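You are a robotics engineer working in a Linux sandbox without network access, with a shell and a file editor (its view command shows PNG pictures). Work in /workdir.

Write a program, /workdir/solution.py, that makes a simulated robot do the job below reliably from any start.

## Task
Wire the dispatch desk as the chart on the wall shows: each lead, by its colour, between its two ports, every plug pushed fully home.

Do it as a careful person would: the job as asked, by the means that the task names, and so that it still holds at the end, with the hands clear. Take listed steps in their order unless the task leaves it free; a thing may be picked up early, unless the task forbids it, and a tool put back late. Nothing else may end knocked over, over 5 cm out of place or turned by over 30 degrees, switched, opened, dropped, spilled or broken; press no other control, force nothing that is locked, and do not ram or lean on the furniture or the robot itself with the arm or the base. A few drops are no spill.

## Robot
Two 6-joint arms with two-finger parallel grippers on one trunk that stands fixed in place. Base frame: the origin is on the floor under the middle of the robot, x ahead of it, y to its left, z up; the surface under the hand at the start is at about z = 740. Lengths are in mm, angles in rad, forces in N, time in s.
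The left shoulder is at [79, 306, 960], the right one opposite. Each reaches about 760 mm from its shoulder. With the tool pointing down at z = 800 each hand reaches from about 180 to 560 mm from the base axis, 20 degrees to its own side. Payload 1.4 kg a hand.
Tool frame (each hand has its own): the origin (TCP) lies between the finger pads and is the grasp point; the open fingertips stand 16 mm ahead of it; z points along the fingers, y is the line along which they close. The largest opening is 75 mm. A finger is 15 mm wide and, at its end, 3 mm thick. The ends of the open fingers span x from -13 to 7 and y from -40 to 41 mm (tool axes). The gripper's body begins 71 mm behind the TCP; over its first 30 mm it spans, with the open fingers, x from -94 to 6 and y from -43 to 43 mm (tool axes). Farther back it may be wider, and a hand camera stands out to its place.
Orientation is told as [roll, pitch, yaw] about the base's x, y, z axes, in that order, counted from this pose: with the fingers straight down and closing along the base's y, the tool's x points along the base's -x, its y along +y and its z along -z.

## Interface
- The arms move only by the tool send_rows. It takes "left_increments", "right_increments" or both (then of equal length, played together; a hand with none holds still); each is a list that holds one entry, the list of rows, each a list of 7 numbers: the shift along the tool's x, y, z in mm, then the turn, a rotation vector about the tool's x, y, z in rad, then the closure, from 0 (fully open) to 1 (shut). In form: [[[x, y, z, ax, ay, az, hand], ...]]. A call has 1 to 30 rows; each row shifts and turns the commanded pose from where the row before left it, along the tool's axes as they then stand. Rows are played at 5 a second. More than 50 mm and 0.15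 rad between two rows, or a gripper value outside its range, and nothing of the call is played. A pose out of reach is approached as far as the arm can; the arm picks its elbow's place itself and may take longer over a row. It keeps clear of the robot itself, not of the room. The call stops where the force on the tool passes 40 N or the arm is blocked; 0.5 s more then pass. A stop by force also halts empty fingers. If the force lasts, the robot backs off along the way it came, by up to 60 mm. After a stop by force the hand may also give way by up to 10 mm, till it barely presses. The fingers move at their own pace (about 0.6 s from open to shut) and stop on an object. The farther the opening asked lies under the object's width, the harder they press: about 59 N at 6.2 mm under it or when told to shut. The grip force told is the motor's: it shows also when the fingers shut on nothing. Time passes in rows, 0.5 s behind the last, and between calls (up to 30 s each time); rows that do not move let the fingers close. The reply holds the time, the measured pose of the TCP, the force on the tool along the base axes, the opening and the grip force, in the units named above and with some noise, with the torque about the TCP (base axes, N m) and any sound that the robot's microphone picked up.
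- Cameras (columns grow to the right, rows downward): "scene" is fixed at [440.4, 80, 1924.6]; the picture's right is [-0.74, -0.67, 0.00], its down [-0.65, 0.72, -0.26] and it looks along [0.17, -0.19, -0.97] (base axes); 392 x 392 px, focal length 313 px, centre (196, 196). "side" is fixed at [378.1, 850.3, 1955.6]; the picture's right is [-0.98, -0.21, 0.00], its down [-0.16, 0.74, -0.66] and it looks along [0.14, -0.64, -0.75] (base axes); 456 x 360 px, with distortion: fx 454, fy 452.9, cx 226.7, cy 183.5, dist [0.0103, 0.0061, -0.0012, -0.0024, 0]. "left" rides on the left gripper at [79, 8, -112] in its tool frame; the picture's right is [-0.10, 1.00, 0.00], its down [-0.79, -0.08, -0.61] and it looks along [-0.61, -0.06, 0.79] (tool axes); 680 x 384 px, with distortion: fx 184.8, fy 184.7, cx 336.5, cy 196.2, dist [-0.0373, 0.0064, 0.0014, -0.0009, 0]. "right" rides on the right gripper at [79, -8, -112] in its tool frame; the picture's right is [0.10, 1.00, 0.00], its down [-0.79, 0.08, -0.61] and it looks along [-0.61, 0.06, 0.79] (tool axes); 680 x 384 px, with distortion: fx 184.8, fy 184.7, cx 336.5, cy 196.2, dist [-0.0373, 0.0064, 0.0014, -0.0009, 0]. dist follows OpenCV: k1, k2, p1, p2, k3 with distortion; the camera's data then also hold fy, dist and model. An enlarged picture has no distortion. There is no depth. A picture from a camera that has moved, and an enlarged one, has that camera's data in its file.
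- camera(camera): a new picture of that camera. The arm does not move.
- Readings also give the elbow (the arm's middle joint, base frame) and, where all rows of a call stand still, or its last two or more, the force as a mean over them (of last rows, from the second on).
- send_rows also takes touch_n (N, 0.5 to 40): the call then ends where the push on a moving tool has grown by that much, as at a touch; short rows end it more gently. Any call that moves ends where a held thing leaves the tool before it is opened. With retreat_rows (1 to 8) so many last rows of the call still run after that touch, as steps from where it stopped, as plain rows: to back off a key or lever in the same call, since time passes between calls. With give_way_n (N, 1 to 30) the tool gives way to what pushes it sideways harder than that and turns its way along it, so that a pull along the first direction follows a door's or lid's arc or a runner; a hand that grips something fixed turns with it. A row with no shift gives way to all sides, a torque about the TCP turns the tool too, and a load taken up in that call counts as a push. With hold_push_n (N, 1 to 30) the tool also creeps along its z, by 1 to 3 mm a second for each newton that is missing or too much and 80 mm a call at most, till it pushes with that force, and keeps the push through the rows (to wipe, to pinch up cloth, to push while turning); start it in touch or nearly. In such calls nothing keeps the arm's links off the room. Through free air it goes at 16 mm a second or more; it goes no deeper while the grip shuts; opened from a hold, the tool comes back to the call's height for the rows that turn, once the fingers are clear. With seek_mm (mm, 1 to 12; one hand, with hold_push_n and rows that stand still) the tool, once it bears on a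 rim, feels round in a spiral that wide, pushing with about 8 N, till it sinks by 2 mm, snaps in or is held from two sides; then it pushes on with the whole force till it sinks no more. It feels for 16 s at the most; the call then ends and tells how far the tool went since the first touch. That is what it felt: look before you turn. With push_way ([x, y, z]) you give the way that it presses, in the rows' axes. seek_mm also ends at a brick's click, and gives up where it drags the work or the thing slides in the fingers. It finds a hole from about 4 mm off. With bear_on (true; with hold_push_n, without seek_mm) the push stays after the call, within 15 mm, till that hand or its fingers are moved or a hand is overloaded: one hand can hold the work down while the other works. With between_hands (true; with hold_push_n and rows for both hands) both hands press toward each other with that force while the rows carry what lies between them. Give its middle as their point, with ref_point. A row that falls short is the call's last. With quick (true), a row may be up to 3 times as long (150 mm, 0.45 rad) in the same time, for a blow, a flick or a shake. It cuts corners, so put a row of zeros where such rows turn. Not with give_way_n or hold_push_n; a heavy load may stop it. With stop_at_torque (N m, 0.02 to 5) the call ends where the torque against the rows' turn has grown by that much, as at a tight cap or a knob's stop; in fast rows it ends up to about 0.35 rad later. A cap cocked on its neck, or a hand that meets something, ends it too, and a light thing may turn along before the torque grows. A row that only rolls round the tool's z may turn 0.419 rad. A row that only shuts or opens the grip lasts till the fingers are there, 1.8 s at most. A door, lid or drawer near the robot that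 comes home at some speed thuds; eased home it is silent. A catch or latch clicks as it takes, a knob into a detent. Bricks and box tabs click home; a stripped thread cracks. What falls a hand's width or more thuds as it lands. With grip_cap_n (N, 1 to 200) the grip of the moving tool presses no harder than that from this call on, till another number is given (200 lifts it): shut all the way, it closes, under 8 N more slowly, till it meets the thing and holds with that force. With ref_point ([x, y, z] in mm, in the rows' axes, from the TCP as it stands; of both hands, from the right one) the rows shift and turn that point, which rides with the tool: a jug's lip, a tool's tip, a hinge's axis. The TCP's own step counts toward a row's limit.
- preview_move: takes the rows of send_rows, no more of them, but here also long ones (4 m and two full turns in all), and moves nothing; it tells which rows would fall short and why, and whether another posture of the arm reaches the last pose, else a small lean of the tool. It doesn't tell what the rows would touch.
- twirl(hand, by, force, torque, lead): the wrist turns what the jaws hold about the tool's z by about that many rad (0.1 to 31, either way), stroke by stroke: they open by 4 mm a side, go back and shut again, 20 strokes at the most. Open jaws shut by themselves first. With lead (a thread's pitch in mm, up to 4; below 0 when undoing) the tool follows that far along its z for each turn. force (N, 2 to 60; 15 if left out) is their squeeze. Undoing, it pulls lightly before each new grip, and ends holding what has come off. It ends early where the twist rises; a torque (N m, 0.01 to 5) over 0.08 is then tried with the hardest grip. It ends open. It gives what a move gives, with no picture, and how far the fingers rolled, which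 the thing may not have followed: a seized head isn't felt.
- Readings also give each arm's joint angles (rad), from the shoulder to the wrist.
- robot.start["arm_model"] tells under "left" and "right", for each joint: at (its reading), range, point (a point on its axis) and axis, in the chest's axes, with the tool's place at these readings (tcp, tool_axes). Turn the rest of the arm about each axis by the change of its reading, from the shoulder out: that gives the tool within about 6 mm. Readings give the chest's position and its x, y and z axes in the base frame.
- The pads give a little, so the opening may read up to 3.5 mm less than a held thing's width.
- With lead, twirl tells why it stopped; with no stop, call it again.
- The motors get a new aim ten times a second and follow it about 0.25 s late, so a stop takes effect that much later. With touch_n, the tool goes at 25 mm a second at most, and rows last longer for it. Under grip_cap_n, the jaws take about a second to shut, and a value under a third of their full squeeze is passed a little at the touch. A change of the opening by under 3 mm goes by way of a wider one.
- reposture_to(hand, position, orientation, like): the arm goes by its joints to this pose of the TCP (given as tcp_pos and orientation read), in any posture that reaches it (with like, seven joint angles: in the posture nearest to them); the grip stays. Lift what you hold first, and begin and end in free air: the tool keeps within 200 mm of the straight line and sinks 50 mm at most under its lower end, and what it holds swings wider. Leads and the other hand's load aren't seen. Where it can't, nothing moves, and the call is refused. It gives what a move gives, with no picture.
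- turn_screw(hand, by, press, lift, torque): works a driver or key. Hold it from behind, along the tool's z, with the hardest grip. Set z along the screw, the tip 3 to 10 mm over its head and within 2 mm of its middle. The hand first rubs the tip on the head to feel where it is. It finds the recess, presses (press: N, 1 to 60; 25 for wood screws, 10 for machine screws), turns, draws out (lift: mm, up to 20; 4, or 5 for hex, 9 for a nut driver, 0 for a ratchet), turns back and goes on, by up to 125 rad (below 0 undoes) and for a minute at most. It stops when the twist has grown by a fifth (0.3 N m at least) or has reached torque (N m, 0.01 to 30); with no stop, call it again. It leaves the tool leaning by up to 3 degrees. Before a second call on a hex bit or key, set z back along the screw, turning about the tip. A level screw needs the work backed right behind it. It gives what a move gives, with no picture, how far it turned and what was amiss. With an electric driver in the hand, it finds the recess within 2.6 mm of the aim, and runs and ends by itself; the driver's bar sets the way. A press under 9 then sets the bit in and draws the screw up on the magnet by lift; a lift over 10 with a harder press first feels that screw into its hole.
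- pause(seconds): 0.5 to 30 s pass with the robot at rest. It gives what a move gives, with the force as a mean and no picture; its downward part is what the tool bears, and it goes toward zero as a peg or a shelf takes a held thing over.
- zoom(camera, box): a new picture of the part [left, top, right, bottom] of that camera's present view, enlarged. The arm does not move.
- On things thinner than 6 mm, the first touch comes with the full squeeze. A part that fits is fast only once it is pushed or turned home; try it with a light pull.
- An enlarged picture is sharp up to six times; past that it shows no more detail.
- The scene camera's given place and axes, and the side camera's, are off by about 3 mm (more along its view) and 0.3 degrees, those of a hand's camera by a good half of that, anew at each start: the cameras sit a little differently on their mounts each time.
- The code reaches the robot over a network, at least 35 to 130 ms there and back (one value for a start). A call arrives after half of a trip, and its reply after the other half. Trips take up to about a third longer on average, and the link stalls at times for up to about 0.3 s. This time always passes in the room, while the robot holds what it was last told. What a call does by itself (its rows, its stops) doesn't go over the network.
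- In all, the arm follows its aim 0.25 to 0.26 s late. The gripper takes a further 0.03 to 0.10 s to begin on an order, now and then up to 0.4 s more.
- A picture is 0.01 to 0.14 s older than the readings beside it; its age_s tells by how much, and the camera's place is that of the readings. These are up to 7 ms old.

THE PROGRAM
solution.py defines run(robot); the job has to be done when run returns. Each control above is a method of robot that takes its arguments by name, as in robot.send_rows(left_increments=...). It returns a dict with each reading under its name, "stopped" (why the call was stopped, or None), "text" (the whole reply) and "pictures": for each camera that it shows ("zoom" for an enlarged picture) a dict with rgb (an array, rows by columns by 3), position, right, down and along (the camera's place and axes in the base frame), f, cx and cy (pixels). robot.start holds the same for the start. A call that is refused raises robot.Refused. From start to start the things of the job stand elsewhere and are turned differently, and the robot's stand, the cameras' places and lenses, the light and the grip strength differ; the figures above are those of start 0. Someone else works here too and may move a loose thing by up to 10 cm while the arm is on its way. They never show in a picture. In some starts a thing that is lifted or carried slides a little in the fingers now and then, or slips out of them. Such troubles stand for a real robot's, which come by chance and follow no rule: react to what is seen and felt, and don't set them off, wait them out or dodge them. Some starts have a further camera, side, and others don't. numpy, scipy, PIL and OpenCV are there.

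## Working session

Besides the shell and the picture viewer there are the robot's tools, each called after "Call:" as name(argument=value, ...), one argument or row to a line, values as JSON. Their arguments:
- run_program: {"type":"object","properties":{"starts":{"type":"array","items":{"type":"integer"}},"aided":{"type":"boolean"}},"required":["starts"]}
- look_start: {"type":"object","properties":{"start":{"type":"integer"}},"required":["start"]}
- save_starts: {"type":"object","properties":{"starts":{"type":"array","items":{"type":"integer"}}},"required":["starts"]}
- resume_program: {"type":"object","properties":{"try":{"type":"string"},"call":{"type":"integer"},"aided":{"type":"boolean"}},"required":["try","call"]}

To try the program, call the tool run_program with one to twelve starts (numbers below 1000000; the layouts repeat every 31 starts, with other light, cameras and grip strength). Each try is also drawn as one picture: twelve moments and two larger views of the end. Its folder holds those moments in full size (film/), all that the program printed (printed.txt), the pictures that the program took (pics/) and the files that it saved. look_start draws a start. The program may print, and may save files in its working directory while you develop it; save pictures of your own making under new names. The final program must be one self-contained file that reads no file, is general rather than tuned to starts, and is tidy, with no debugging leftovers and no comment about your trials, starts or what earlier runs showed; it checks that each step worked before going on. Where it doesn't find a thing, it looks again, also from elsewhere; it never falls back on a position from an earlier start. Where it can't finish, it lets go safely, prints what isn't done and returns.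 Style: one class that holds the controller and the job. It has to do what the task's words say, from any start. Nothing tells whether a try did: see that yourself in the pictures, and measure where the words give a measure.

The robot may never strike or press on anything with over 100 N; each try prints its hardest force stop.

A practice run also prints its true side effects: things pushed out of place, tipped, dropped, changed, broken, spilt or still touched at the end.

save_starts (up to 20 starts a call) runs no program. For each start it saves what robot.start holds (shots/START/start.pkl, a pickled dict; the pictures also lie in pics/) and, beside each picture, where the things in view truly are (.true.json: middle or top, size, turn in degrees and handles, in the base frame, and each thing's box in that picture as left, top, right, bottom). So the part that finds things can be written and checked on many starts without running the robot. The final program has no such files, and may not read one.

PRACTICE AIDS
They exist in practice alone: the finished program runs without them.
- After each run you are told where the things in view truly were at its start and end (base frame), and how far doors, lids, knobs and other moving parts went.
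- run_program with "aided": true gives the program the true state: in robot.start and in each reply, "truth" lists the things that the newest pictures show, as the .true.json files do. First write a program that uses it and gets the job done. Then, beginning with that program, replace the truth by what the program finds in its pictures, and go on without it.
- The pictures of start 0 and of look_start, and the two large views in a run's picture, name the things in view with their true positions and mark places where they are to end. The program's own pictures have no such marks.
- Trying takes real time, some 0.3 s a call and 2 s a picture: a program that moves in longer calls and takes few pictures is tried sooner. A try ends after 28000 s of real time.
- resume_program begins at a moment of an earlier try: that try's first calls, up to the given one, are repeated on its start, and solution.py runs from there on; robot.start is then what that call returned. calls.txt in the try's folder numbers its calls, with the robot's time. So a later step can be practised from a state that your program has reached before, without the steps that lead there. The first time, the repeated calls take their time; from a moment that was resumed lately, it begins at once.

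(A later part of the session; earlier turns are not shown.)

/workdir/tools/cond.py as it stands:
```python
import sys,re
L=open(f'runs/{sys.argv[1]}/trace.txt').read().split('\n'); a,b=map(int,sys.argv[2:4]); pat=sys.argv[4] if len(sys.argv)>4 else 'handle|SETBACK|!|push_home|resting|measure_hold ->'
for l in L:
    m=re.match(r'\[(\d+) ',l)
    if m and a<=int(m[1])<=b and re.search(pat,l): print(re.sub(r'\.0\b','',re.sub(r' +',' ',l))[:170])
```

```bash
cd /workdir && cat src/d_plugs.py
```

```text
# -------------------------------------------------------------------------------------- the plugs
# A plug's frame lies in the middle of its shoulder, with x pointing out through its metal tip.

PLUGS = {"usb_a": Record(width=17.0, height=10.0, tip=(9.0, 12.0, 4.5)),
         "usb_c": Record(width=14.0, height=10.0, tip=(6.5, 8.3, 2.6)),
         "net": Record(width=14.0, height=12.0, tip=(13.0, 11.7, 8.0)),
         "barrel": Record(width=12.0, height=12.0, tip=(9.5, 5.5, 5.5))}
BODY, TAIL = 28.0, 38.0  # from the shoulder to the end of the body, and to the start of the cable
MAP_LEVEL = DESK + 5.5
DESK_COLOUR = np.array([0.93, 0.855, 0.735], np.float32)  # with a white plug as 1


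def ramp(values, zero, one):
    return np.clip((values - zero) / (one - zero), 0, 1)


def desk_colour(rgb):
    """The colour of the bare desk in a picture that shows much of it."""
    pixels = rgb[::3, ::3].reshape(-1, 3).astype(np.float32) + 1
    tints = np.log(pixels[:, ::2] / pixels[:, 1:2])
    likely = pixels[:, 1] > 0.6 * np.percentile(pixels[:, 1], 85)
    middle = np.log(DESK_COLOUR[::2] / DESK_COLOUR[1]) - (0.0, 0.05)
    for radius in (0.25, 0.12, 0.08, 0.06):
        near = likely & (np.linalg.norm(tints - middle, axis=1) < radius)
        if near.sum() < 50:
            return None
        middle = np.median(tints[near], axis=0)
    return np.median(pixels[near], axis=0)


def likeness(balanced, colour):
    """How much each pixel looks like a lead of this colour, from 0 to 1."""
    red, green, blue = np.moveaxis(balanced, -1, 0)
    if colour == "red":
        return ramp((red - np.maximum(green, blue)) / (red + 0.08), 0.3, 0.5)
    if colour == "green":
        return ramp((green - np.maximum(red, blue)) / (green + 0.08), 0.08, 0.28)
    if colour == "yellow":
        return (ramp((green - blue) / (green + 0.08), 0.33, 0.53)
                * ramp(red / (green + 0.01), 0.8, 1.0) * ramp(green / (red + 0.01), 0.5, 0.65))
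    if colour == "white":
        return (ramp(np.abs(red - blue + 0.01) / (red + 0.05), 0.16, 0.08) * ramp(green, 0.35, 0.55)
                * ramp(np.abs(2 * green - red - blue) / (green + 0.05), 0.3, 0.2))
    return ramp(balanced.max(-1), 0.5, 0.26)


@lru_cache(maxsize=None)
def plug_parts(kind):
    """Points whose convex hulls are a plug's body, its strain relief, its tip and its cable's start."""
    def section(x, width, height, round_):
        angles = np.linspace(0, 2 * np.pi, 40, endpoint=False)
        outline = (np.column_stack([np.cos(angles), np.sin(angles)]) * (width / 2, height / 2)
                   if round_ else box_outline(0, 0, width, height))
        return np.column_stack([np.full(len(outline), x), outline])

    plug, round_, edge = PLUGS[kind], kind == "barrel", 1.2
    body = []
    for angle in np.radians([0, 30, 60, 90]):
        along, inset = edge * (1 - np.cos(angle)), 2 * edge * (1 - np.sin(angle))
        body += [section(x, plug.width - inset, plug.height - inset, round_)
                 for x in (-along, along - BODY)]
    if not round_:
        ball = np.array([turn(UP * yaw) @ (np.cos(pitch), 0, np.sin(pitch))
                         for yaw in np.radians(range(0, 360, 30))
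                         for pitch in np.radians(range(-90, 91, 30))])
        corners = np.vstack([section(x, plug.width - 2 * edge, plug.height - 2 * edge, False)
                             for x in (-edge, edge - BODY)])
        body = [corner + edge * ball for corner in corners]
    return (np.vstack(body),
            np.vstack([section(-BODY, 7.6, 7.6, True), section(-TAIL, 5.6, 5.6, True)]),
            np.vstack([section(x, *plug.tip[1:], round_) for x in (0, plug.tip[0] - 1)]),
            np.vstack([section(-TAIL, 4.5, 4.5, True), section(-TAIL - 14, 8, 8, True)]))


def plug_outline(picture, kind, plug_in_camera, spacing=1.0):
    """Points of a plug on its outline as seen, with their outward normals in the picture."""
    parts = plug_parts(kind)
    flats = [project(picture, apply(plug_in_camera, part)).astype(np.float32) for part in parts]
    hulls = [cv2.convexHull(pixels, returnPoints=False)[:, 0] for pixels in flats]
    scale = picture["f"] / max(plug_in_camera[2, 3], 30.0)
    hiding = (0, 1, 3) if inverse(plug_in_camera)[0, 3] < 0 else (0, 1, 2, 3)
    places, normals = [], []
    for index in (0, 1):
        ring = np.r_[hulls[index], hulls[index][0]]
        sides = np.diff(flats[index][ring], axis=0)
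        lengths = np.linalg.norm(sides, axis=1) + 1e-6
        run = np.r_[0, np.cumsum(lengths)]
        at = np.arange(0, run[-1], max(spacing * scale, run[-1] / 200))
        side = np.searchsorted(run, at, "right") - 1
        points = np.column_stack([np.interp(at, run, values) for values in parts[index][ring].T])
        free = [all(cv2.pointPolygonTest(flats[other][hulls[other]], tuple(pixel), True) < -0.2 * scale
                    for other in hiding if other != index)
                for pixel in project(picture, apply(plug_in_camera, points))]
        places.append(points[free])
        normals.append((sides[side, ::-1] * (1, -1) / lengths[side, None])[free])
    return np.vstack(places), np.vstack(normals), scale


def prepared(picture, camera, colour, desk):
    """What the plug finders need of a picture, for one colour."""
    balanced = blur(picture["rgb"].astype(np.float32), 0.6) * (DESK_COLOUR / desk)
    return Record(picture=picture, camera=camera, balanced=balanced, like=likeness(balanced, colour))


def seen_at(view, image, points):
    """One of a view's images at a two-dimensional array of points; zero where they are out of sight."""
    local = apply(inverse(view.camera), points)
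    pixels = project(view.picture, local)
    values = sample(image, pixels)
    values[~in_picture(view.picture, pixels) | (local[..., 2] < 40)] = 0
    return values


def grid(*ranges):
    """All shifts within (reach, step) along x, y and z."""
    return corners(*[np.arange(-int(reach / step), int(reach / step) + 1) * step for reach, step in ranges])


def search_plug(view, kind, guesses, shifts, count=1):
    """Tries each guess of a plug's pose with all shifts; returns the best as (score, pose).

    The score tells how much more the colour shows within the outline than around it.
    """
    results = []
    for guess in guesses:
        local = inverse(view.camera) @ guess
        places, normals, scale = plug_outline(view.picture, kind, local, 2.0)
        pixels = project(view.picture, apply(local, places) + (shifts @ view.camera[:3, :3])[:, None])
        scores = np.mean([sample(view.like, pixels - step * normals)
                          - sample(view.like, pixels + step * normals)
                          for step in (max(0.7 * scale, 1.2), max(1.8 * scale, 2.0))], axis=(0, 2))
        results.append((scores.max(), shifted(guess, shifts[scores.argmax()])))
    return sorted(results, key=lambda result: -result[0])[:count]


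def outline_edges(view, kind, plug, reach):
    """Finds the edges within `reach` mm of a plug's outline."""
    local = inverse(view.camera) @ plug
    places, normals, scale = plug_outline(view.picture, kind, local)
    pixels = project(view.picture, apply(local, places))
    step = max(0.5, 0.08 * scale)
    gap, span = int(round(max(1.5, 0.45 * scale) / step)), int(max(2.0, reach * scale) / step)
    across = np.arange(-span - gap, span + gap + 1) * step
    lines = [pixels[:, None] + across[:, None] * normals[:, None]
             + part * scale * (normals[:, ::-1] * (1, -1))[:, None] for part in (-0.3, 0, 0.3)]
    shades = np.mean([sample(view.balanced, line) for line in lines], axis=0)
    likes = np.mean([sample(view.like, line) for line in lines], axis=0)
    dim, light = np.sqrt(shades + 0.02) * 1.5, shades ** 2
    strength, slope = (np.linalg.norm(ndimage.gaussian_filter1d(values, 1.3, axis=1, order=1), axis=2)[:, gap:-gap]
                       for values in (dim, light))
    border = likes[:, :-2 * gap] * (1.25 - likes[:, 2 * gap:])
    rows, best = np.arange(len(places)), (strength * border)[:, 1:-1].argmax(1) + 1
    for _ in range(3):
        best = np.clip(best + np.argmax([slope[rows, best + k] for k in (-1, 0, 1)], axis=0) - 1,
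                       1, 2 * span - 1)
    offset = best - span + np.clip(peak_offset(*[slope[rows, best + k] for k in (-1, 0, 1)]), -1, 1)
    contrast = np.linalg.norm(dim[rows, best] - dim[rows, best + 2 * gap], axis=1) + 1e-6
    doubt = np.hypot(0.3, 0.08 * scale) * (1 + 0.05 / contrast) / np.sqrt(border[rows, best] + 1e-3)
    wanted = in_picture(view.picture, pixels, 3)
    good = wanted & (border[rows, best] > 0.14) & (contrast > 0.05)
    return Record(places=places[good], normals=normals[good], doubt=doubt[good], wanted=places[wanted],
                  pixels=(pixels + normals * (offset * step)[:, None])[good])


def fit_plug(view, kind, prior, deviations):
    """Fits a plug's pose to its edges; `deviations` bound it around `prior`, in the plug's axes.

    A colour may seem to swell or shrink the plug a little. The fit's quality is the share of
    the outline that lies on edges, the front end counting more.
    """
    def placed(x):
        return prior @ middle @ pose(turn(x[3:6]), x[:3]) @ inverse(middle)

    def misfit(x):
        seen = project(view.picture, apply(inverse(view.camera) @ placed(x), edges.places))
        return (((seen - edges.pixels) * edges.normals).sum(1) + x[6]) / edges.doubt

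    middle, twist, deviations = pose(None, (-BODY / 2, 0, 0)), np.zeros(7), np.r_[deviations, 0.6]
    for reach in (2.0, 1.2, 0.7):
        edges = outline_edges(view, kind, placed(twist), reach)
        if len(edges.places) < 12:
            return Record(kind=kind, pose=prior, quality=0.0)
        twist = solve(lambda x: np.r_[misfit(x), x / deviations], twist, deviations / 500, 5, len(edges.places))[0]
    agreed = edges.places[np.abs(misfit(twist)) < 2.5]
    front = (agreed[:, 0] > -2).sum() / max((edges.wanted[:, 0] > -2).sum(), 3)
    return Record(kind=kind, pose=placed(twist),
                  quality=0.75 * len(agreed) / len(edges.wanted) + 0.25 * front
                  - 0.004 * np.sum((twist / deviations) ** 2))


def turned(middle, yaw, pitch=0.0, roll=0.0):
    """The pose of a plug by the middle of its body; a pitch above zero dips the tip."""
    return pose(about("z", yaw) @ about("y", pitch) @ about("x", roll), middle) @ pose(None, (BODY / 2, 0, 0))


def lying(kind, place, yaw, pitch=0.0, roll=0.0):
    """The pose of a plug that rests on the desk with the middle of its body over a place."""
    plug = turned((*place[:2], DESK), yaw, pitch, roll)
    return shifted(plug, UP * (DESK - apply(plug, np.vstack(plug_parts(kind)[:3]))[:, 2].min()))


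def middle_of(plug):
    return apply(plug, (-BODY / 2, 0, 0))


def attitude(plug):
    """A plug's yaw, pitch and roll in degrees; both ways up count as the same."""
    yaw, pitch, roll = Rotation.from_matrix(plug[:3, :3]).as_euler("ZYX", degrees=True)
    return yaw, pitch, wrap(2 * roll) / 2


def desk_points(low, high):
    """A millimetre grid at the height of a lying plug's middle, indexed by x and y."""
    x, y = np.meshgrid(np.arange(low[0], high[0]), np.arange(low[1], high[1]), indexing="ij")
    return np.stack([x, y, np.full(x.shape, MAP_LEVEL)], -1)


def cast(camera, points):
    """The desk points that lie behind these points, as a camera sees them."""
    rays = points - camera[:3, 3]
    return camera[:3, 3] + rays * (MAP_LEVEL - camera[2, 3]) / rays[:, 2:]


def outline_score(view, kind, plug):
    return search_plug(view, kind, [plug], np.zeros((1, 3)))[0][0]


def fit_lying(view, kind, guesses, shifts, count=3):
    """The best fit of a lying plug near some guesses; its merit is 1 where all of it shows."""
    rays = np.array([[(-TAIL - run * np.cos(bend), run * np.sin(bend), -1) for run in (3, 7, 11, 15)]
                     for bend in np.linspace(-0.5, 0.5, 9)])
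    best = Record(kind=kind, pose=guesses[0], merit=0.0)
    for score, guess in search_plug(view, kind, guesses, shifts, count):
        if score > 0.25:
            fit = fit_plug(view, kind, guess, spread([6, 6, 2], [6, 3, 10]))
            level = turned(middle_of(fit.pose), *attitude(fit.pose)[:2])
            fit.merit = (0.45 * outline_score(view, kind, fit.pose) + 0.35 * fit.quality
                         + 0.2 * seen_at(view, view.like, apply(level, rays)).mean(1).max())
            best = max(best, fit, key=lambda each: each.merit)
    return best


def fit_tilted(view, level_fit):
    """The better of a level fit and the best fit of that plug tipped or rolled."""
    if not 0 < level_fit.merit < 0.96:
        return level_fit
    kind, middle = level_fit.kind, middle_of(level_fit.pose)
    rolls = (0,) if kind == "barrel" else (0, 22, -22, 45, -45, 68, -68, 90)
    guesses = [lying(kind, middle, heading(level_fit.pose) + yaw, pitch, roll)
               for yaw, pitch, roll in product((-6, 0, 6), (-8, 0, 9, 18), rolls)]
    fit = fit_lying(view, kind, guesses, grid((14, 1.0), (14, 1.0), (0, 1)), 6)
    return fit if fit.merit > level_fit.merit + 0.04 else level_fit


def find_lying(view, kind, points, allowed):
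    """The plugs of a view's colour that lie on the allowed part of a grid of desk points."""
    thick = blur(seen_at(view, view.like, points) * allowed, 3.5)
    blobs = blur(thick, 2) - blur(thick, 12)
    peaks = np.argwhere((blobs == ndimage.maximum_filter(blobs, 17)) & (blobs > 0.2) & (thick > 0.52))
    fits = [fit_lying(view, kind, [lying(kind, points[tuple(peak)], yaw) for yaw in range(0, 360, 12)],
                      grid((10, 1.25), (10, 1.25), (0, 1)))
            for peak in sorted(peaks, key=lambda at: -blobs[tuple(at)])[:6]]
    return [fit for fit in fits if fit.merit > 0.58]


@lru_cache(maxsize=None)
def body_rim(kind):
    """Points round the section of a plug's body, with their outward normals."""
    plug = PLUGS[kind]
    radius = plug.width / 2 if kind == "barrel" else 1.2
    angles = np.linspace(0, 2 * np.pi, 64, endpoint=False)
    ways = np.column_stack([0 * angles, np.cos(angles) * plug.width, np.sin(angles) * plug.height]) / 2
    ways /= np.maximum(np.abs(np.cos(angles)), np.abs(np.sin(angles)))[:, None]
    reach = np.array([0, plug.width / 2 - radius, plug.height / 2 - radius])
    core = np.clip(ways, -reach, reach)
    normals = (ways - core) / np.linalg.norm(ways - core, axis=1, keepdims=True)
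    return core + radius * normals, normals


def rim_scores(view, plug, places, normals, shifts):
    """For each shift of a plug, in its own axes, how well these rim points lie on edges of its colour."""
    def beside(image, way):
        return [seen_at(view, image, apply(plug, places + side * way + shifts[:, None])) for side in (-1, 1)]

    across, along = (np.linalg.norm(np.subtract(*beside(view.shades, 0.3 * way)), axis=2)
                     for way in (normals, np.cross(normals, (1, 0, 0))))
    inside, outside = beside(view.like, 0.7 * normals)
    return np.mean((across - along) / (across + along + 0.15) * (0.6 + 0.4 * inside) + 0.4 * (inside - outside), 1)


def rear_scores(view, kind, face, shifts):
    places, normals = body_rim(kind)
    beside_cable = np.abs(places[:, 1]) > 3
    return rim_scores(view, face, places[beside_cable], normals[beside_cable], shifts)


def rear_faces(view, kind, prior):
    """The likeliest poses of a held plug's rear face, at different heights, each with its score."""
    shifts, rolls = grid((6, 3), (1.5, 0.3), (9, 0.3)), np.array([0] if kind == "barrel" else [0, 6, -6, 12, -12])
    faces = [prior @ pose(about("x", roll), (0.8 - BODY, 0, 0)) for roll in rolls]
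    scores = (np.array([rear_scores(view, kind, face, shifts) for face in faces])
              - np.linalg.norm(shifts[:, :2] / (50, 20), axis=1) - np.abs(rolls[:, None]) / 150)
    found = []
    for _ in range(4):
        face, shift = np.unravel_index(scores.argmax(), scores.shape)
        found.append((scores.max(), faces[face] @ pose(None, shifts[shift])))
        scores[:, np.abs(shifts[:, 2] - shifts[shift, 2]) < 1.7] = -1
    return found


def fit_held(view, earlier, kind, prior):
    """Finds a plug between the fingers: its place by its rear face, its pitch by its front edge.

    The top mirrors what lies ahead, so its edge is also sought in earlier views of the same hold.
    """
    def front_scores(each):
        return (rim_scores(each, ahead, places[top], normals[top], shifts)
                - 0.3 * seen_at(each, each.like, apply(ahead, beyond)).mean(1))

    (places, normals), size, length = body_rim(kind), PLUGS[kind], BODY - 1.6
    view.shades = np.log(blur(view.balanced, view.picture["f"] / 1000) + 0.05)
    top = (normals[:, 2] > 0.7) & (np.abs(places[:, 1]) < size.width / 2 - 1.8)
    shifts, faces, fits = grid((0, 1), (0.6, 0.3), (13, 0.15)), rear_faces(view, kind, prior), []
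    beyond = corners(0, range(-3, 4), np.arange(1, 6) + size.height / 2) + shifts[:, None]
    view.rear_score = faces[0][0]
    for rear, face in faces:
        eye, ahead = apply(inverse(face), view.camera[:3, 3]), face @ pose(None, (length, 0, 0))
        top_shown = shifts[:, 2] - length * (eye[2] - size.height / 2) / eye[0]
        alike = [each for each in earlier
                 if rear_scores(each, kind, face, grid((0, 1), (0.3, 0.3), (0.3, 0.3))).max() > 0.8 * each.rear_score]
        front = np.mean([front_scores(each) for each in [view] + alike], axis=0)
        front = np.where(top_shown < 2.2, np.minimum(front, 0.3), front) - (top_shown < -1)
        slid = (inverse(prior) @ face)[2, 3] + shifts[:, 2] / 3
        scores = front + rear - np.linalg.norm(shifts / (1, 10, 45), axis=1) - np.abs(slid) / 25
        _, left, up = shifts[scores.argmax()] / length
        fits.append(Record(pose=face @ pose(turn((0, -up, left))) @ pose(None, (BODY - 0.8, 0, 0)), score=scores.max()))
    return max(fits, key=lambda fit: fit.score)


def find_fingertip(view, tip):
    """How well a fingertip stands out, and how far from its place it is seen, in a view in the tool's frame."""
    backs, mirror = np.arange(1.5, 13, 1.5)[:, None], (1, np.sign(tip[1]), 1)
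    places = np.vstack([(0, 1.3, 0) + backs * (0, 0.165, -1), (0, -1.5, 0) + backs * (-1, 0, -0.1),
                        corners(0, np.linspace(-0.6, 0.8, 6), 0)])
    normals = np.repeat([(0, 1, 0), (0, -1, 0), (1, 0, 0.3)], (8, 8, 6), axis=0)
    shifts, shade = grid((7, 0.2), (6, 0.2), (0, 1)), np.log(view.balanced.max(-1) + 0.05)
    scores = np.mean([np.tanh(np.subtract(*(seen_at(view, shade, tip + (places + way * normals) * mirror + shifts[:, None])
                                            for way in (step, -step)))) for step in (0.35, 0.9)], axis=(0, 2))
    return scores.max(), shifts[scores.argmax()]


def find_cable(like, points):
    """Places along the thin lines in a map of one colour, with the lines' directions in degrees."""
    xx, xy, yy = (ndimage.gaussian_filter(like, 2.5, order) for order in ((2, 0), (1, 1), (0, 2)))
    ridge = np.hypot(xx - yy, 2 * xy) - xx - yy
    on = (ridge > 0.08) & (ridge > 0.93 * ndimage.maximum_filter(ridge, 5)) & (blur(like, 4) < 0.57)
    return points[on], np.degrees(np.arctan2(2 * xy, xx - yy)[on] / 2)


def same_plug(one, other):
    along, across = np.abs(about("z", -heading(one)) @ (middle_of(other) - middle_of(one)))[:2]
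    return along < 24 and across < 9


def grasp_on(height, yaw, lean, at):
    """The tool's pose on a plug: fingertips level with its underside, `at` mm behind the shoulder."""
    tool = leaning((0, 0, 0), yaw, lean)
    tips = apply(tool, FINGERTIP)
    touch = np.average(tips, axis=0, weights=np.exp(-tips[:, 2] / 5))
    return shifted(tool, (-at - touch[0], 0, -height / 2 - tips[:, 2].min()))
```

```bash
cd /workdir && cat src/a_geom.py src/c_arm.py
```

```text
"""Wires the dispatch desk: finds each plug, carries it to its port and pushes it home."""

import re
from functools import lru_cache
from itertools import combinations, permutations, product
from types import SimpleNamespace as Record

import cv2
import numpy as np
from scipy import ndimage
from scipy.spatial.transform import Rotation

DESK = 740.0
HANDS = ("left", "right")
UP = np.array([0.0, 0.0, 1.0])
TOOL_DOWN = np.diag([-1.0, 1.0, -1.0])


# ------------------------------------------------------------------------------ poses and cameras

def pose(rotation=None, place=(0, 0, 0)):
    """A rigid pose as a 4 x 4 matrix."""
    result = np.eye(4)
    if rotation is not None:
        result[:3, :3] = rotation
    result[:3, 3] = place
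    return result


def inverse(frame):
    return pose(frame[:3, :3].T, -frame[:3, :3].T @ frame[:3, 3])


def apply(frame, points):
    return np.asarray(points, float) @ frame[:3, :3].T + frame[:3, 3]


def turn(vector):
    return cv2.Rodrigues(np.asarray(vector, float))[0]


def turn_vector(rotation):
    return Rotation.from_matrix(rotation).as_rotvec()


def about(axis, degrees):
    return turn(np.eye(3)["xyz".index(axis)] * np.radians(degrees))


def wrap(degrees):
    return (degrees + 180.0) % 360.0 - 180.0


def heading(frame):
    """The direction of a frame's x axis seen from above, in degrees."""
    return np.degrees(np.arctan2(frame[1, 0], frame[0, 0]))


def flat(x, y, yaw, z=DESK):
    return pose(about("z", yaw), (x, y, z))


def shifted(frame, shift):
    return pose(frame[:3, :3], frame[:3, 3] + shift)


def nudged(frame, twist):
    """The frame shifted and turned about its own origin, both along the outer axes."""
    return pose(turn(twist[3:]) @ frame[:3, :3], frame[:3, 3] + twist[:3])


def twist_between(start, goal):
    return np.r_[goal[:3, 3] - start[:3, 3], turn_vector(goal[:3, :3] @ start[:3, :3].T)]


def spread(millimetres, degrees):
    """Standard deviations of a twist."""
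    return np.r_[np.ones(3) * millimetres, np.ones(3) * np.radians(degrees)]


def camera_pose(picture):
    axes = np.column_stack([picture["right"], picture["down"], picture["along"]])
    return pose(Rotation.from_matrix(axes).as_matrix(), picture["position"])


def project(picture, points):
    """Pixel coordinates (array indices) of points given in the camera's frame."""
    depth = np.maximum(points[..., 2], 1.0)
    x, y = points[..., 0] / depth, points[..., 1] / depth
    if "dist" in picture:
        k1, k2, p1, p2, k3 = picture["dist"]
        r2 = np.minimum(x * x + y * y, 9.0)
        gain = 1 + r2 * (k1 + r2 * (k2 + r2 * k3))
        x, y = (x * gain + 2 * p1 * x * y + p2 * (r2 + 2 * x * x),
                y * gain + p1 * (r2 + 2 * y * y) + 2 * p2 * x * y)
    return np.stack([picture["cx"] - 0.5 + picture["f"] * x,
                     picture["cy"] - 0.5 + picture.get("fy", picture["f"]) * y], -1)


def in_picture(picture, pixels, margin=1.0):
    rows, columns = picture["rgb"].shape[:2]
    return ((pixels >= margin) & (pixels <= np.array([columns, rows]) - 1 - margin)).all(-1)


def sample(image, pixels, interpolation=cv2.INTER_LINEAR):
    """The image's values at a two-dimensional array of pixel coordinates."""
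    pixels = np.clip(pixels, -9, 9999).astype(np.float32)
    return cv2.remap(image, pixels[..., 0], pixels[..., 1], interpolation,
                     borderMode=cv2.BORDER_REPLICATE)


def blur(image, sigma):
    return cv2.GaussianBlur(image, (0, 0), sigma)


def solve(residual, start, steps, rounds=6, robust=0):
    """Gauss-Newton; the first `robust` residuals count less where they are large.

    Returns the solution and its information matrix.
    """
    x = np.array(start, float)
    for _ in range(rounds):
        error = residual(x)
        slopes = np.column_stack([(residual(x + step) - error) / step.sum()
                                  for step in np.diag(steps)])
        weight = np.ones(len(error))
        weight[:robust] = 1 / (1 + (error[:robust] / 2) ** 2)
        information = slopes.T @ (weight[:, None] * slopes)
        x -= np.linalg.solve(information, slopes.T @ (weight * error))
    return x, information


# ---------------------------------------------------------------------------------------- the arm
# Joint angles here: base yaw, three pitches counted from straight up, wrist yaw, wrist roll.

STIFFNESS = np.array([80.0, 80.0, 80.0, 10.0, 10.0, 10.0]) * 1000  # N mm per rad
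MID_POSTURE = np.array([0.0, 0.5, 1.7, 0.4, 0.0, 0.0])


def build_arm(model, chest):
    """Link lengths and joint limits from the robot's description of an arm."""
    joints = [0, 1, 3, 4, 5, 6]
    points, axes = np.array(model["point"])[joints] + chest, np.array(model["axis"])[joints]
    tool = pose(Rotation.from_matrix(np.array(model["tool_axes"]).T).as_matrix(),
                np.add(model["tcp"], chest))
    wrist = points[5] + axes[5] * ((points[4] - points[5]) @ axes[5])
    base = np.r_[points[0, :2], points[1, 2]]
    chain = np.array([base, points[1], points[2], points[3], wrist])
    arm = Record(base=base, links=np.linalg.norm(np.diff(chain, axis=0), axis=1),
                 wrist=apply(inverse(tool), wrist))
    angles = joint_angles(arm, tool)
    signs = np.sign((arm_chain(arm, angles)[1] * axes).sum(1))
    room = np.array(model["range"])[joints] - np.array(model["at"])[joints, None]
    arm.limits = angles[:, None] + np.sort(room * signs[:, None], axis=1)
    return arm


def arm_chain(arm, angles):
    """The tool's pose, the joints' axes and a point on each axis."""
    frame, place = turn(UP * angles[0]), arm.base
    axes, points = [UP], [place]
    place = place + frame[:, 0] * arm.links[0]
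    for angle, length in zip(angles[1:4], arm.links[1:]):
        axes.append(frame[:, 1])
        points.append(place)
        frame = frame @ turn((0, angle, 0))
        place = place + frame[:, 2] * length
    axes.append(frame[:, 0])
    frame = frame @ turn((angles[4], 0, 0)) @ turn((0, 0, angles[5]))
    return (pose(frame, place - frame @ arm.wrist), np.array(axes + [frame[:, 2]]),
            np.array(points + [place, place]))


def joint_angles(arm, tool):
    """Inverse kinematics with the elbow up; out of reach, the elbow comes out straight."""
    wrist = apply(tool, arm.wrist) - arm.base
    yaw = np.arctan2(wrist[1], wrist[0])
    local = turn(-UP * yaw) @ tool[:3, :3]
    pitch = np.arctan2(local[0, 2], local[2, 2]) % (2 * np.pi)
    offset, upper, fore, short = arm.links
    out = np.hypot(*wrist[:2]) - offset - short * np.sin(pitch)
    up = wrist[2] - short * np.cos(pitch)
    elbow = np.arccos(np.clip((out ** 2 + up ** 2 - upper ** 2 - fore ** 2) / (2 * upper * fore), -1, 1))
    shoulder = np.arctan2(out, up) - np.arctan2(fore * np.sin(elbow), upper + fore * np.cos(elbow))
    return np.array([yaw, shoulder, elbow, pitch - shoulder - elbow,
                     -np.arcsin(np.clip(local[1, 2], -1, 1)), np.arctan2(local[1, 0], local[1, 1])])


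def joint_torques(arm, angles, force, point=(0, 0, 0)):
    """The torques (N mm) with which a point of the tool exerts a force."""
    tool, axes, points = arm_chain(arm, angles)
    return np.cross(axes, apply(tool, point) - points) @ force


def joint_errors(arm, angles, errors):
    """How far the joints stand from their readings: by offset, by gain and by the arm's weight."""
    tool, axes, points = arm_chain(arm, angles)
    masses = ((points[1:3].mean(0), 1.2, 2), (points[2:4].mean(0), 0.9, 3), (points[4], 0.5, 4),
              (apply(tool, (-40, 0, -110)), 1.0, 6))
    load = np.zeros(6)
    for place, mass, carriers in masses:
        lever = (place - points[:carriers]) * mass * 9.81e-3
        load[:carriers] += lever[:, 0] * axes[:carriers, 1] - lever[:, 1] * axes[:carriers, 0]
    return errors[:6] + errors[6:12] * (angles - MID_POSTURE) + errors[12:18] * load


def joint_room(arm, angles):
    """How far (rad) a posture is from the nearest joint limit or a stretched elbow."""
    return min((angles - arm.limits[:, 0]).min(), (arm.limits[:, 1] - angles).min(), (angles[2] - 0.3) / 2)


def leaning(place, yaw, lean):
    """A pose of the tool with the fingers pointing down and `lean` degrees ahead."""
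    return pose(about("z", yaw) @ about("y", -lean) @ TOOL_DOWN, place)


def corners(*ranges):
    return np.stack(np.meshgrid(*ranges), -1).reshape(-1, 3).astype(float)


FINGERTIP = np.array([[7.0, 0.0, 16.7], [-6.0, 0.0, 16.7]])
BEAM = (np.eye(4), (-200, -435, 0), (172, 435, 876))  # where the robot keeps its hands out


@lru_cache(maxsize=None)
def hand_shape(opening):
    """Points on the fingers, the gripper's body, the wrist and the camera, in the tool's frame."""
    fingers = [corners((7, -6 - 0.9 * back), np.array([-1, 1]) * (opening / 2 + 3 + 0.28 * back), 16.7 - back)
               for back in (0, 12, 25, 45, 65, 87)]
    return np.vstack(fingers + [corners((-94, -44, 6), (-47, 0, 47), (-71, -117)),
                                corners((-80, -8), (-36, 36), (-160, -205)),
                                corners((35, 65, 88), (-20, 20), (-102, -138))])


def clearance(points, boxes):
    """The least distance from any of the points to any box, given as (frame, low, high)."""
    least = np.inf
    for frame, low, high in boxes:
        local = apply(inverse(frame), points)
        beyond = np.maximum(low - local, local - high)
        least = min(least, (np.linalg.norm(np.maximum(beyond, 0), axis=1)
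                            + np.minimum(beyond.max(1), 0)).min())
    return least
```

```bash
cd /workdir && cat build.sh tools/ed.py; cat dev/trace.py; cat tools/story.py tools/push.py
```

```text
#!/bin/bash
cd /workdir
if [ "$1" = dev ]; then cat src/*.py dev/trace.py $2 > solution.py; else cat src/*.py > solution.py; printf '\n\ndef run(robot):\n    DeskWiring(robot).run()\n' >> solution.py; fi
python -m py_compile solution.py
import re
def sub(path,old,new):
    s=open(path).read(); assert s.count(old)==1,(path,old[:60],s.count(old)); open(path,'w').write(s.replace(old,new))
def method(path,name,new,indent='    '):
    s=open(path).read(); m=re.search(rf'^{indent}def {name}\(.*?(?=^{indent}(def |# ----|@)|\Z)',s,re.S|re.M); assert m,name
    tail=re.search(r'\n*\Z',m.group(0)).group(0)
    open(path,'w').write(s[:m.start()]+(new.strip('\n')+tail if new else '')+s[m.end():])
M,N,D='src/m_core.py','src/n_job.py','src/d_plugs.py'


import pickle, time, traceback, copy
np.set_printoptions(precision=1,suppress=True,linewidth=200)
CAP=1300
def extra(st): return [l for l in st['text'].split('\n') if not l.startswith(('left_','right_','t:','chest','left joints','right joints','stops so far'))]
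def show(T): return np.r_[T[:3,3],np.degrees(turn_vector(T[:3,:3]))]
class Enough(BaseException): pass
class Proxy:
    def __init__(s,r,start=None,n=0): s.r=r; s.start=start or r.start; s.Refused=r.Refused; s.n=n; s.truth=r.start.get('truth'); s.t0=r.start['t']; s.dead=False
    def __getattr__(s,k):
        def call(**kw):
            if s.dead: raise Enough()
            s.n+=1; out=getattr(s.r,k)(**kw); s.truth=out.get('truth',s.truth); s.dead=out.get('t',0)>s.t0+CAP
            return out
        return call
class Traced(DeskWiring):
    def __init__(s,robot):
        super().__init__(Proxy(robot)); s.open()
    def open(s): s.f=open('trace.txt','w'); s.log=[]; s.moves=[]; s.stack=[]; s.snaps={}; s.truths={}
    def snap(s): s.snaps[s.robot.n]=copy.deepcopy({k:v for k,v in vars(s).items() if k not in('robot','f','log','moves','stack','snaps','truths','desk','readings')})
    def say(s,*a): print(f"[{s.robot.n} {s.readings['t']:.0f}]"+' '*len(s.stack),*a,file=s.f,flush=True)
    def true_plug(s,h,colour=None,dev=None):
        colour=colour or h.plug.colour
        T=[t for t in s.robot.truth or [] if t['name']==colour+' plug']
        if not T: return ''
        t=min(T,key=lambda t:np.linalg.norm(t['centre']-s.tool(h)[:3,3]))
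        return f"TRUE {t['centre']} yaw {wrap(t['yaw']+90)} tilt {t['tilt']} "+' '.join(f"dev {d['centre'][:2]} {wrap(d['yaw']+90)}" for d in s.robot.truth if d['name'].split()[-1]==dev and 'yaw' in d)
    def enlarged(s,name,pixel,factor):
        p=super().enlarged(name,pixel,factor); h={h.name:h for h in s.hands}.get(name)
        s.log.append(dict(n=s.robot.n,name=name,stack=list(s.stack),picture={k:v for k,v in p.items() if k!='rgb'},png=cv2.imencode('.png',p['rgb'])[1].tobytes(),truth=s.robot.truth,state=s.state.copy(),doubt=np.float32(s.doubt),
            camera=s.camera(h) if h else None,tool=s.tool(h) if h else None,plug={**vars(h.plug),'views':{}} if h and h.plug else None,readings={k:v for k,v in s.readings.items() if k not in('pictures','truth','arm_model')},desk=s.desk_colours.get(name),
            port=dict(vars(s.port)) if getattr(s,'port',None) else None,guess=getattr(s,'guess',None),filled=[p.filled for p in s.ports]))
        return p
    def play(s,h,postures):
        ok=super().play(h,postures); e=extra(s.readings)
        s.moves.append((s.robot.n,h.name,list(s.stack),joint_angles(h.arm,h.aim),s.read_angles(h),s.readings[h.name+'_wrist_force'],len(postures),s.readings[h.name+'_opening'])); s.truths[s.robot.n]=s.robot.truth
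        if e: s.say('!',e)
        return ok
def hook(name,before=None,after=None):
    if not hasattr(DeskWiring,name): return
    def f(s,*a,**k):
        if name=='step': s.snap()
        if before: s.say(name,*before(s,*a))
        s.stack.append(name); t=time.process_time()
        try: r=getattr(DeskWiring,name)(s,*a,**k)
        except Exception as e:
            if not getattr(e,'said',0): s.say('SETBACK',e); e.said=1
            raise
        finally: s.stack.pop()
        if after: s.say(name,'->',*after(s,r,*a),f'cpu {time.process_time()-t:.1f}' if time.process_time()-t>1 else '')
        return r
    setattr(Traced,name,f)
def _h(s,g):
    s.port=p=g.port; s.guess=g.plug; return (p.colour,p.device,g.way,g.gap,'CROWDED'*int(g.crowded),round(g.cost),middle_of(g.plug)[:2].round(),round(heading(g.plug)))
def _i(s,p): s.port=p; return (p.colour,p.device)
brief=lambda r:','.join(f"({f.kind} {middle_of(f.pose)[0]:.0f} {middle_of(f.pose)[1]:.0f} {heading(f.pose):.0f} m{f.merit:.2f})" for f in r)
force=lambda s,h:s.readings[h.name+'_wrist_force']
heldtip=lambda s,h: show(leaning((0,0,0),0,LEAN)@s.held(h))
hook('handle',_h)
hook('tug',lambda s,c,e:(c,e))
hook('tug_goal',None,lambda s,r,h,t,sp,*a:(h.name,sp,r[:3,3]))
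hook('inspect',_i,lambda s,r,p:(p.filled,))
hook("discover",None,lambda s,r,*a:(r,))
hook("look_at_fingers",None,lambda s,r,h:(h.fingers_seen,s.state[h.mount][:3]))
hook("track",None,lambda s,r,*a:(r,))
hook('find_devices',None,lambda s,r:[s.state[p].round(1) for n,p in s.devices.items()])
hook('survey',None,lambda s,r:(s.state[s.scene],s.desk.edge,round(s.desk.front)))
hook('register',lambda s:[s.state[p].round(1) for n,p in s.devices.items()],lambda s,r:[s.state[p].round(1) for n,p in s.devices.items()])
hook('search_from_above',None,lambda s,r,c:(c,brief(r),))
hook('search_by_hand',None,lambda s,r,c:(c,brief(r),))
hook('next_grasp',None,lambda s,r,p:(len(p),))
hook('look_at_lying',None,lambda s,r,h,c,*a:(r.kind,round(r.merit,2),apply(r.pose,((PLUGS[r.kind].tip[0]-38)/2,0,0)),np.round(attitude(r.pose)),s.true_plug(h,c)))
hook('grip',None,lambda s,r,h,o:(round(o,1),r,'z',round(apply(s.tool(h),FINGERTIP)[:,2].min()-DESK,1),force(s,h)))
hook('measure_hold',None,lambda s,r,h,*a:(round(r,2),heldtip(s,h)))
hook('look_at_port',None,lambda s,r,h,p,*a:(bool(r),s.tip(h,p) if h.plug else '',s.state[s.devices[p.device]],s.true_plug(h,p.colour,p.device)))
hook('aim',None,lambda s,r,h,p,o:(o,s.tip(h,p),force(s,h),s.true_plug(h)))
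hook('feed',None,lambda s,r,h,p,o:(s.tip(h,p),force(s,h),s.true_plug(h,None,p.device)))
hook('press',None,lambda s,r,h,p,F,*a:(f'F {F:.1f}',s.tip(h,p),show(inverse(s.port_pose(p))@s.tool(h)@s.held(h))[3:],force(s,h),s.true_plug(h,None,p.device)))
hook('push_home',None,lambda s,r,*a:(r,))
hook('back_out',None,lambda s,r,*a:(r,))
hook('resting_place',None,lambda s,r,*a:(middle_of(r).round(),np.round(attitude(r))))
for n in ('advance','grip_in_port','seat','step','take','bring','lay_down','let_go','travel','steer'): hook(n)
hook('descend',None,lambda s,r,*a:(round(r,1),))
def go(J):
    try: J.run()
    except Enough: print('time cap')
    except Exception: J.say(traceback.format_exc()); print(traceback.format_exc()[-400:])
    finally:
        pickle.dump((J.log,J.moves,dict(J.robot.start)),open('log.pkl','wb')); pickle.dump(J.snaps,open('snaps.pkl','wb')); pickle.dump(J.truths,open('truths.pkl','wb'))
def resumed(robot,run,n):
    J=Traced.__new__(Traced); vars(J).update(pickle.load(open(f'/workdir/runs/{run}/snaps.pkl','rb'))[n])
    J.robot=Proxy(robot,pickle.load(open(f'/workdir/runs/{run}/log.pkl','rb'))[2],n); J.readings=robot.start; J.desk=None; J.open()
    return J
def run(robot): go(Traced(robot))
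# one line per step
import sys,re
for run in sys.argv[1:]:
    print(run); line=''
    for l in open(f'runs/{run}/trace.txt'):
        m=re.match(r'\[(\d+) (\d+)\]\s*(.*)',l)
        if not m: continue
        n,t,r=m.groups(); r=re.sub(r'\.0\b','',re.sub(r' +',' ',r))
        if r.startswith(('handle','tug ','inspect','find_devices')) and not r.startswith('inspect ->'):
            if line: print(line)
            r=re.sub(r"[\[\]\(\)',]|\.(?!\d)",'',r).replace('right','R').replace('left','L').replace('CROWDED','CR')
            line=f"{n}/{t} "+re.sub(' +',' ',r[7:] if r.startswith('handle') else r[:24])+':'
        elif r.startswith('look_at_lying'): w=r.split(); a=re.findall(r'\[([^\]]*)\]',r)[1].replace('.','').split(); line+=f" h{w[3][1:]}"+(f"(p{a[1]} r{a[2]})" if max(abs(int(a[1])),abs(int(a[2])))>12 else '')
        elif r.startswith('grip -> 0 '): line+=' w'+r.split()[3]
        elif r.startswith('descend'): line+=' d'+r.split()[2]
        elif r.startswith('measure_hold'): line+=' m'+r.split()[2][:3]
        elif r.startswith('look_at_port'): line+='.' if 'True' in r[:22] else '?'
        elif r.startswith('look_at_fingers') and 'False' in r: line+=' f?'
        elif r.startswith('push_home'): line+=' OK' if 'True' in r else ' MISS'
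        elif r.startswith('back_out -> False'): line+=' HELD'
        elif r.startswith('resting'): line+=' LAY'+re.sub(r'[\[\]\.]|cpu.*','',r[16:]).replace('  ',' ')
        elif r.startswith('search_by_hand'): line+=' BYHAND'
        elif r.startswith('SETBACK'): line+=' !!'+r[8:45]
        elif r.startswith('!') and 'snap' not in r: line+=' '+r[:60]
    print(line)
import sys,re,numpy as np
for run in sys.argv[1:]:
    L=open(f'runs/{run}/trace.txt').read().split('\n'); cur=None
    vec=lambda s:np.array(re.findall(r'-?\d+\.?\d*',s),float)
    for l in L:
        if ' handle ' in l: what=' '.join(l.split()[3:5])+' '+l.split("('")[1][0]
        if ' aim ->' in l: aim=re.findall(r'\[([^\]]*)\]',l)[2]
        if ' feed ->' in l:
            g=re.findall(r'\[([^\]]*)\]',l); cur=[run[2:3]+run[9:],g[0].split()[0],what,'A',','.join(f'{x:.1f}' for x in vec(aim)),'F',','.join(f'{x:.1f}' for x in vec(g[1]))]
        elif ' press ->' in l and cur:
            g=re.findall(r'\[([^\]]*)\]',l)
            if 'F 0.0' not in l: cur.append('|'+','.join(f'{x:.0f}' for x in vec(g[1])))
        elif 'push_home ->' in l and cur: print(*cur,'OK' if 'True' in l else 'MISS'); cur=None
```

```bash
cd /workdir && python tools/push.py 018_start8 018_start9 018_start10 018_start11; python tools/cond.py 018_start11 370 410 | cut -c1-200
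```

```text
88 65 black power r A -4.4,0.2,1.7 F 7.2,0.1,-2.1 |12,-0,-0 |12,-1,-2 |16,-2,-2 |18,-2,-3 OK
88 102 black computer r A -4.4,0.4,1.9 F 3.5,-0.5,0.1 |6,-0,1 |7,-1,1 |9,-1,1 |13,-1,0 OK
88 140 yellow power r A -3.0,0.3,1.5 F 4.2,-0.1,-0.7 |9,-0,1 |10,-1,-0 |12,-2,-0 |16,-2,-1 OK
88 179 yellow computer l A -4.4,-0.2,1.1 F 1.7,0.6,0.0 |7,2,2 |9,4,-0 |10,6,-1 |14,6,-1 OK
88 252 green printer l A -3.2,-0.7,2.6 F 2.9,0.7,-1.4 |5,2,0 |7,2,-0 |9,2,-1 |12,2,-1 OK
88 291 green computer r A -3.9,0.4,1.3 F 4.1,-0.2,-0.9 |6,1,0 |8,1,-0 |10,1,-0 |14,1,-0 OK
88 329 red printer r A -2.8,-1.0,1.7 F 3.5,-0.2,-0.9 |8,-1,-0 |10,-2,-1 |12,-3,-2 |16,-3,-2 OK
88 375 red power l A -4.0,-1.1,2.8 F 4.0,0.2,-0.8 |7,1,1 |8,2,0 |10,3,-0 |14,3,-1 OK
88 454 white scale r A -4.2,0.4,1.4 F 2.3,-0.8,1.2 |5,-0,1 |5,-0,0 |6,2,0 |9,2,0 OK
88 501 white computer r A -1.5,-0.6,2.0 F 4.7,0.2,1.4 |6,0,2 |8,0,2 |9,0,2 |10,0,2 |14,-0,2 OK
89 63 yellow power r A -2.9,-0.2,2.2 F 2.1,-0.3,0.2 |7,-2,1 |9,-3,0 |10,-4,-1 |14,-4,-1 OK
89 122 yellow computer l A -3.7,0.0,1.8 F 1.5,0.6,0.6 |6,2,2 |8,4,1 |9,4,-0 |14,5,-1 OK
89 163 black power r A -3.2,0.0,1.5 F 4.7,-0.8,-1.0 |9,-2,-0 |10,-4,-2 |12,-4,-2 |15,-5,-3 OK
89 227 black computer l A -3.0,1.2,1.2 F 2.1,0.9,-0.8 |5,2,0 |6,3,-1 |8,4,-1 |12,4,-2 OK
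89 290 green printer l A -4.5,-0.1,1.7 F 4.3,-0.5,-2.5 |7,-0,-1 |8,0,-2 |9,1,-2 |10,1,-2 |13,1,-2 OK
89 332 green computer l A -4.2,0.7,1.5 F 4.7,-1.5,-1.6 |7,-0,-0 |6,1,-2 |7,3,-10 MISS
89 352 green computer l A -4.1,0.6,2.0 F 1.8,-0.1,0.1 |6,2,2 |7,3,-0 |9,4,-2 |13,4,-2 OK
89 434 red printer l A -4.8,0.1,1.4 F 5.9,0.4,-1.3 |9,1,-0 |10,2,-1 |10,2,-1 |14,2,-1 OK
89 485 red power l A -2.1,0.2,0.8 F 5.6,0.2,-1.5 |9,1,0 |9,2,-0 |10,2,-1 |10,2,-1 |14,2,-1 OK
89 548 white scale r A -4.0,0.4,1.8 F 1.5,-0.9,-0.9 |3,-1,0 |4,-2,-0 |6,-2,-0 |9,-1,-0 OK
89 586 white computer r A -4.4,-0.1,1.6 F 1.8,-0.2,0.1 |4,-1,2 |5,-1,1 |6,-2,1 |10,-2,0 OK
810 59 yellow power r A -4.8,-0.7,2.2 F 3.5,-0.6,-0.3 |8,-2,2 |10,-3,0 |12,-4,-0 |16,-4,-1 OK
810 143 yellow computer l A -4.5,0.1,1.3 F 3.9,0.2,-0.3 |9,1,2 |10,2,-0 |12,3,-1 |16,4,-2 OK
810 211 black power r A -2.6,-0.4,1.5 F 9.3,-1.3,-4.2 |13,-2,-2 |15,-2,-2 |16,-4,-3 |20,-4,-4 OK
810 258 black computer r A -3.2,0.0,2.1 F 2.4,-0.3,-0.3 |4,-0,2 |6,-1,1 |8,-1,0 |12,-2,0 OK
810 320 green printer l A -2.1,-0.2,0.9 F 3.8,0.1,-2.6 |7,0,-1 |8,0,-1 |9,0,-2 |12,0,-2 OK
810 385 green computer r A -3.0,0.5,3.0 F 4.8,0.2,-2.6 |8,-0,-1 |10,-0,-1 |11,-0,-2 |14,-1,-2 |14,-1,-2 |14,-1,-3 |15,-1,-3 |15,-2,-3 MISS
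810 441 red printer r A -2.5,0.2,0.4 F 3.3,-0.1,0.4 |8,-1,2 |9,-3,0 |11,-4,-2 |15,-4,-3 OK
810 478 red power l A -3.4,0.1,2.4 F 2.4,-0.2,-0.6 |6,0,1 |7,1,0 |9,1,-0 |13,2,-1 OK
810 561 white scale r A -2.8,0.3,-0.9 F 5.8,0.9,-1.2 |8,1,1 |8,1,0 |8,1,-0 |8,1,-1 MISS
810 595 white scale r A -2.3,0.6,2.0 F 6.9,0.8,-0.1 |8,1,2 |8,1,1 |8,1,0 |8,1,-1 MISS
810 618 white scale r A -3.2,-0.0,0.4 F 2.5,0.1,-0.2 |4,0,1 |5,0,1 |6,-0,0 |7,-0,1 |10,0,0 OK
810 678 white computer r A -3.2,-0.2,1.6 F 2.2,-0.1,-0.4 |5,-0,0 |6,-1,-0 |7,-1,0 |10,-1,-0 OK
811 59 yellow power r A -4.6,-0.1,2.3 F 3.3,-0.3,-0.3 |10,-2,0 |11,-2,-1 |12,-3,-1 |16,-4,-2 OK
811 98 yellow computer l A -4.0,0.3,1.7 F 1.7,0.8,0.5 |6,2,2 |8,2,0 |9,3,0 |13,3,-0 OK
811 161 green printer l A -3.9,0.7,1.6 F 6.5,-0.1,-2.5 |8,0,-1 |9,1,-1 |10,-0,-2 |13,-1,-1 OK
811 220 green computer r A -4.0,-0.0,3.8 F 5.0,-0.2,-1.3 |9,-1,-2 |11,-1,-3 |16,-1,-3 OK
811 258 black power r A -3.4,0.2,0.6 F 2.5,-0.4,-1.0 |5,-1,-0 |8,-2,-1 |9,-3,-2 |13,-3,-3 OK
811 313 black computer l A -4.4,-0.2,2.9 F 1.5,0.4,0.0 |3,1,1 |6,1,0 |7,2,-1 |12,2,-1 OK
811 376 red printer l A -4.2,0.6,0.9 F 4.6,0.3,-0.3 |6,-0,1 |6,1,1 |7,1,0 |8,1,1 MISS
811 425 red printer l A -4.4,0.3,1.7 F 4.4,0.4,-0.6 |6,1,1 |7,1,0 |9,1,0 |11,1,0 |14,1,0 OK
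811 488 red power l A -3.7,0.3,1.4 F 2.5,0.3,-0.3 |6,0,1 |6,1,1 |8,0,0 |12,1,-0 OK
811 554 white scale r A -4.2,0.4,1.5 F 2.8,-0.6,-0.7 |4,-0,-0 |5,-1,-0 |6,-1,-0 |10,-0,-0 OK
811 628 white computer r A -2.8,-1.1,2.2 F 2.5,0.3,-3.0 |4,0,-1 |4,-1,-2 |5,-1,-4 |5,-1,-5 MISS
811 714 white computer r A -4.8,0.0,2.3 F 2.7,0.6,-0.1 |5,0,1 |6,-0,0 |8,-0,0 |12,-1,-0 OK
[370 589] measure_hold -> 1.86 [25.9 0.3 -9.6 0. 4.2 0.7] 
[381 601] push_home -> False 
[396 616] push_home -> False 
[403 622] measure_hold -> 1.7 [ 25.9 0. -13.4 0. -0.7 0.7] 
```

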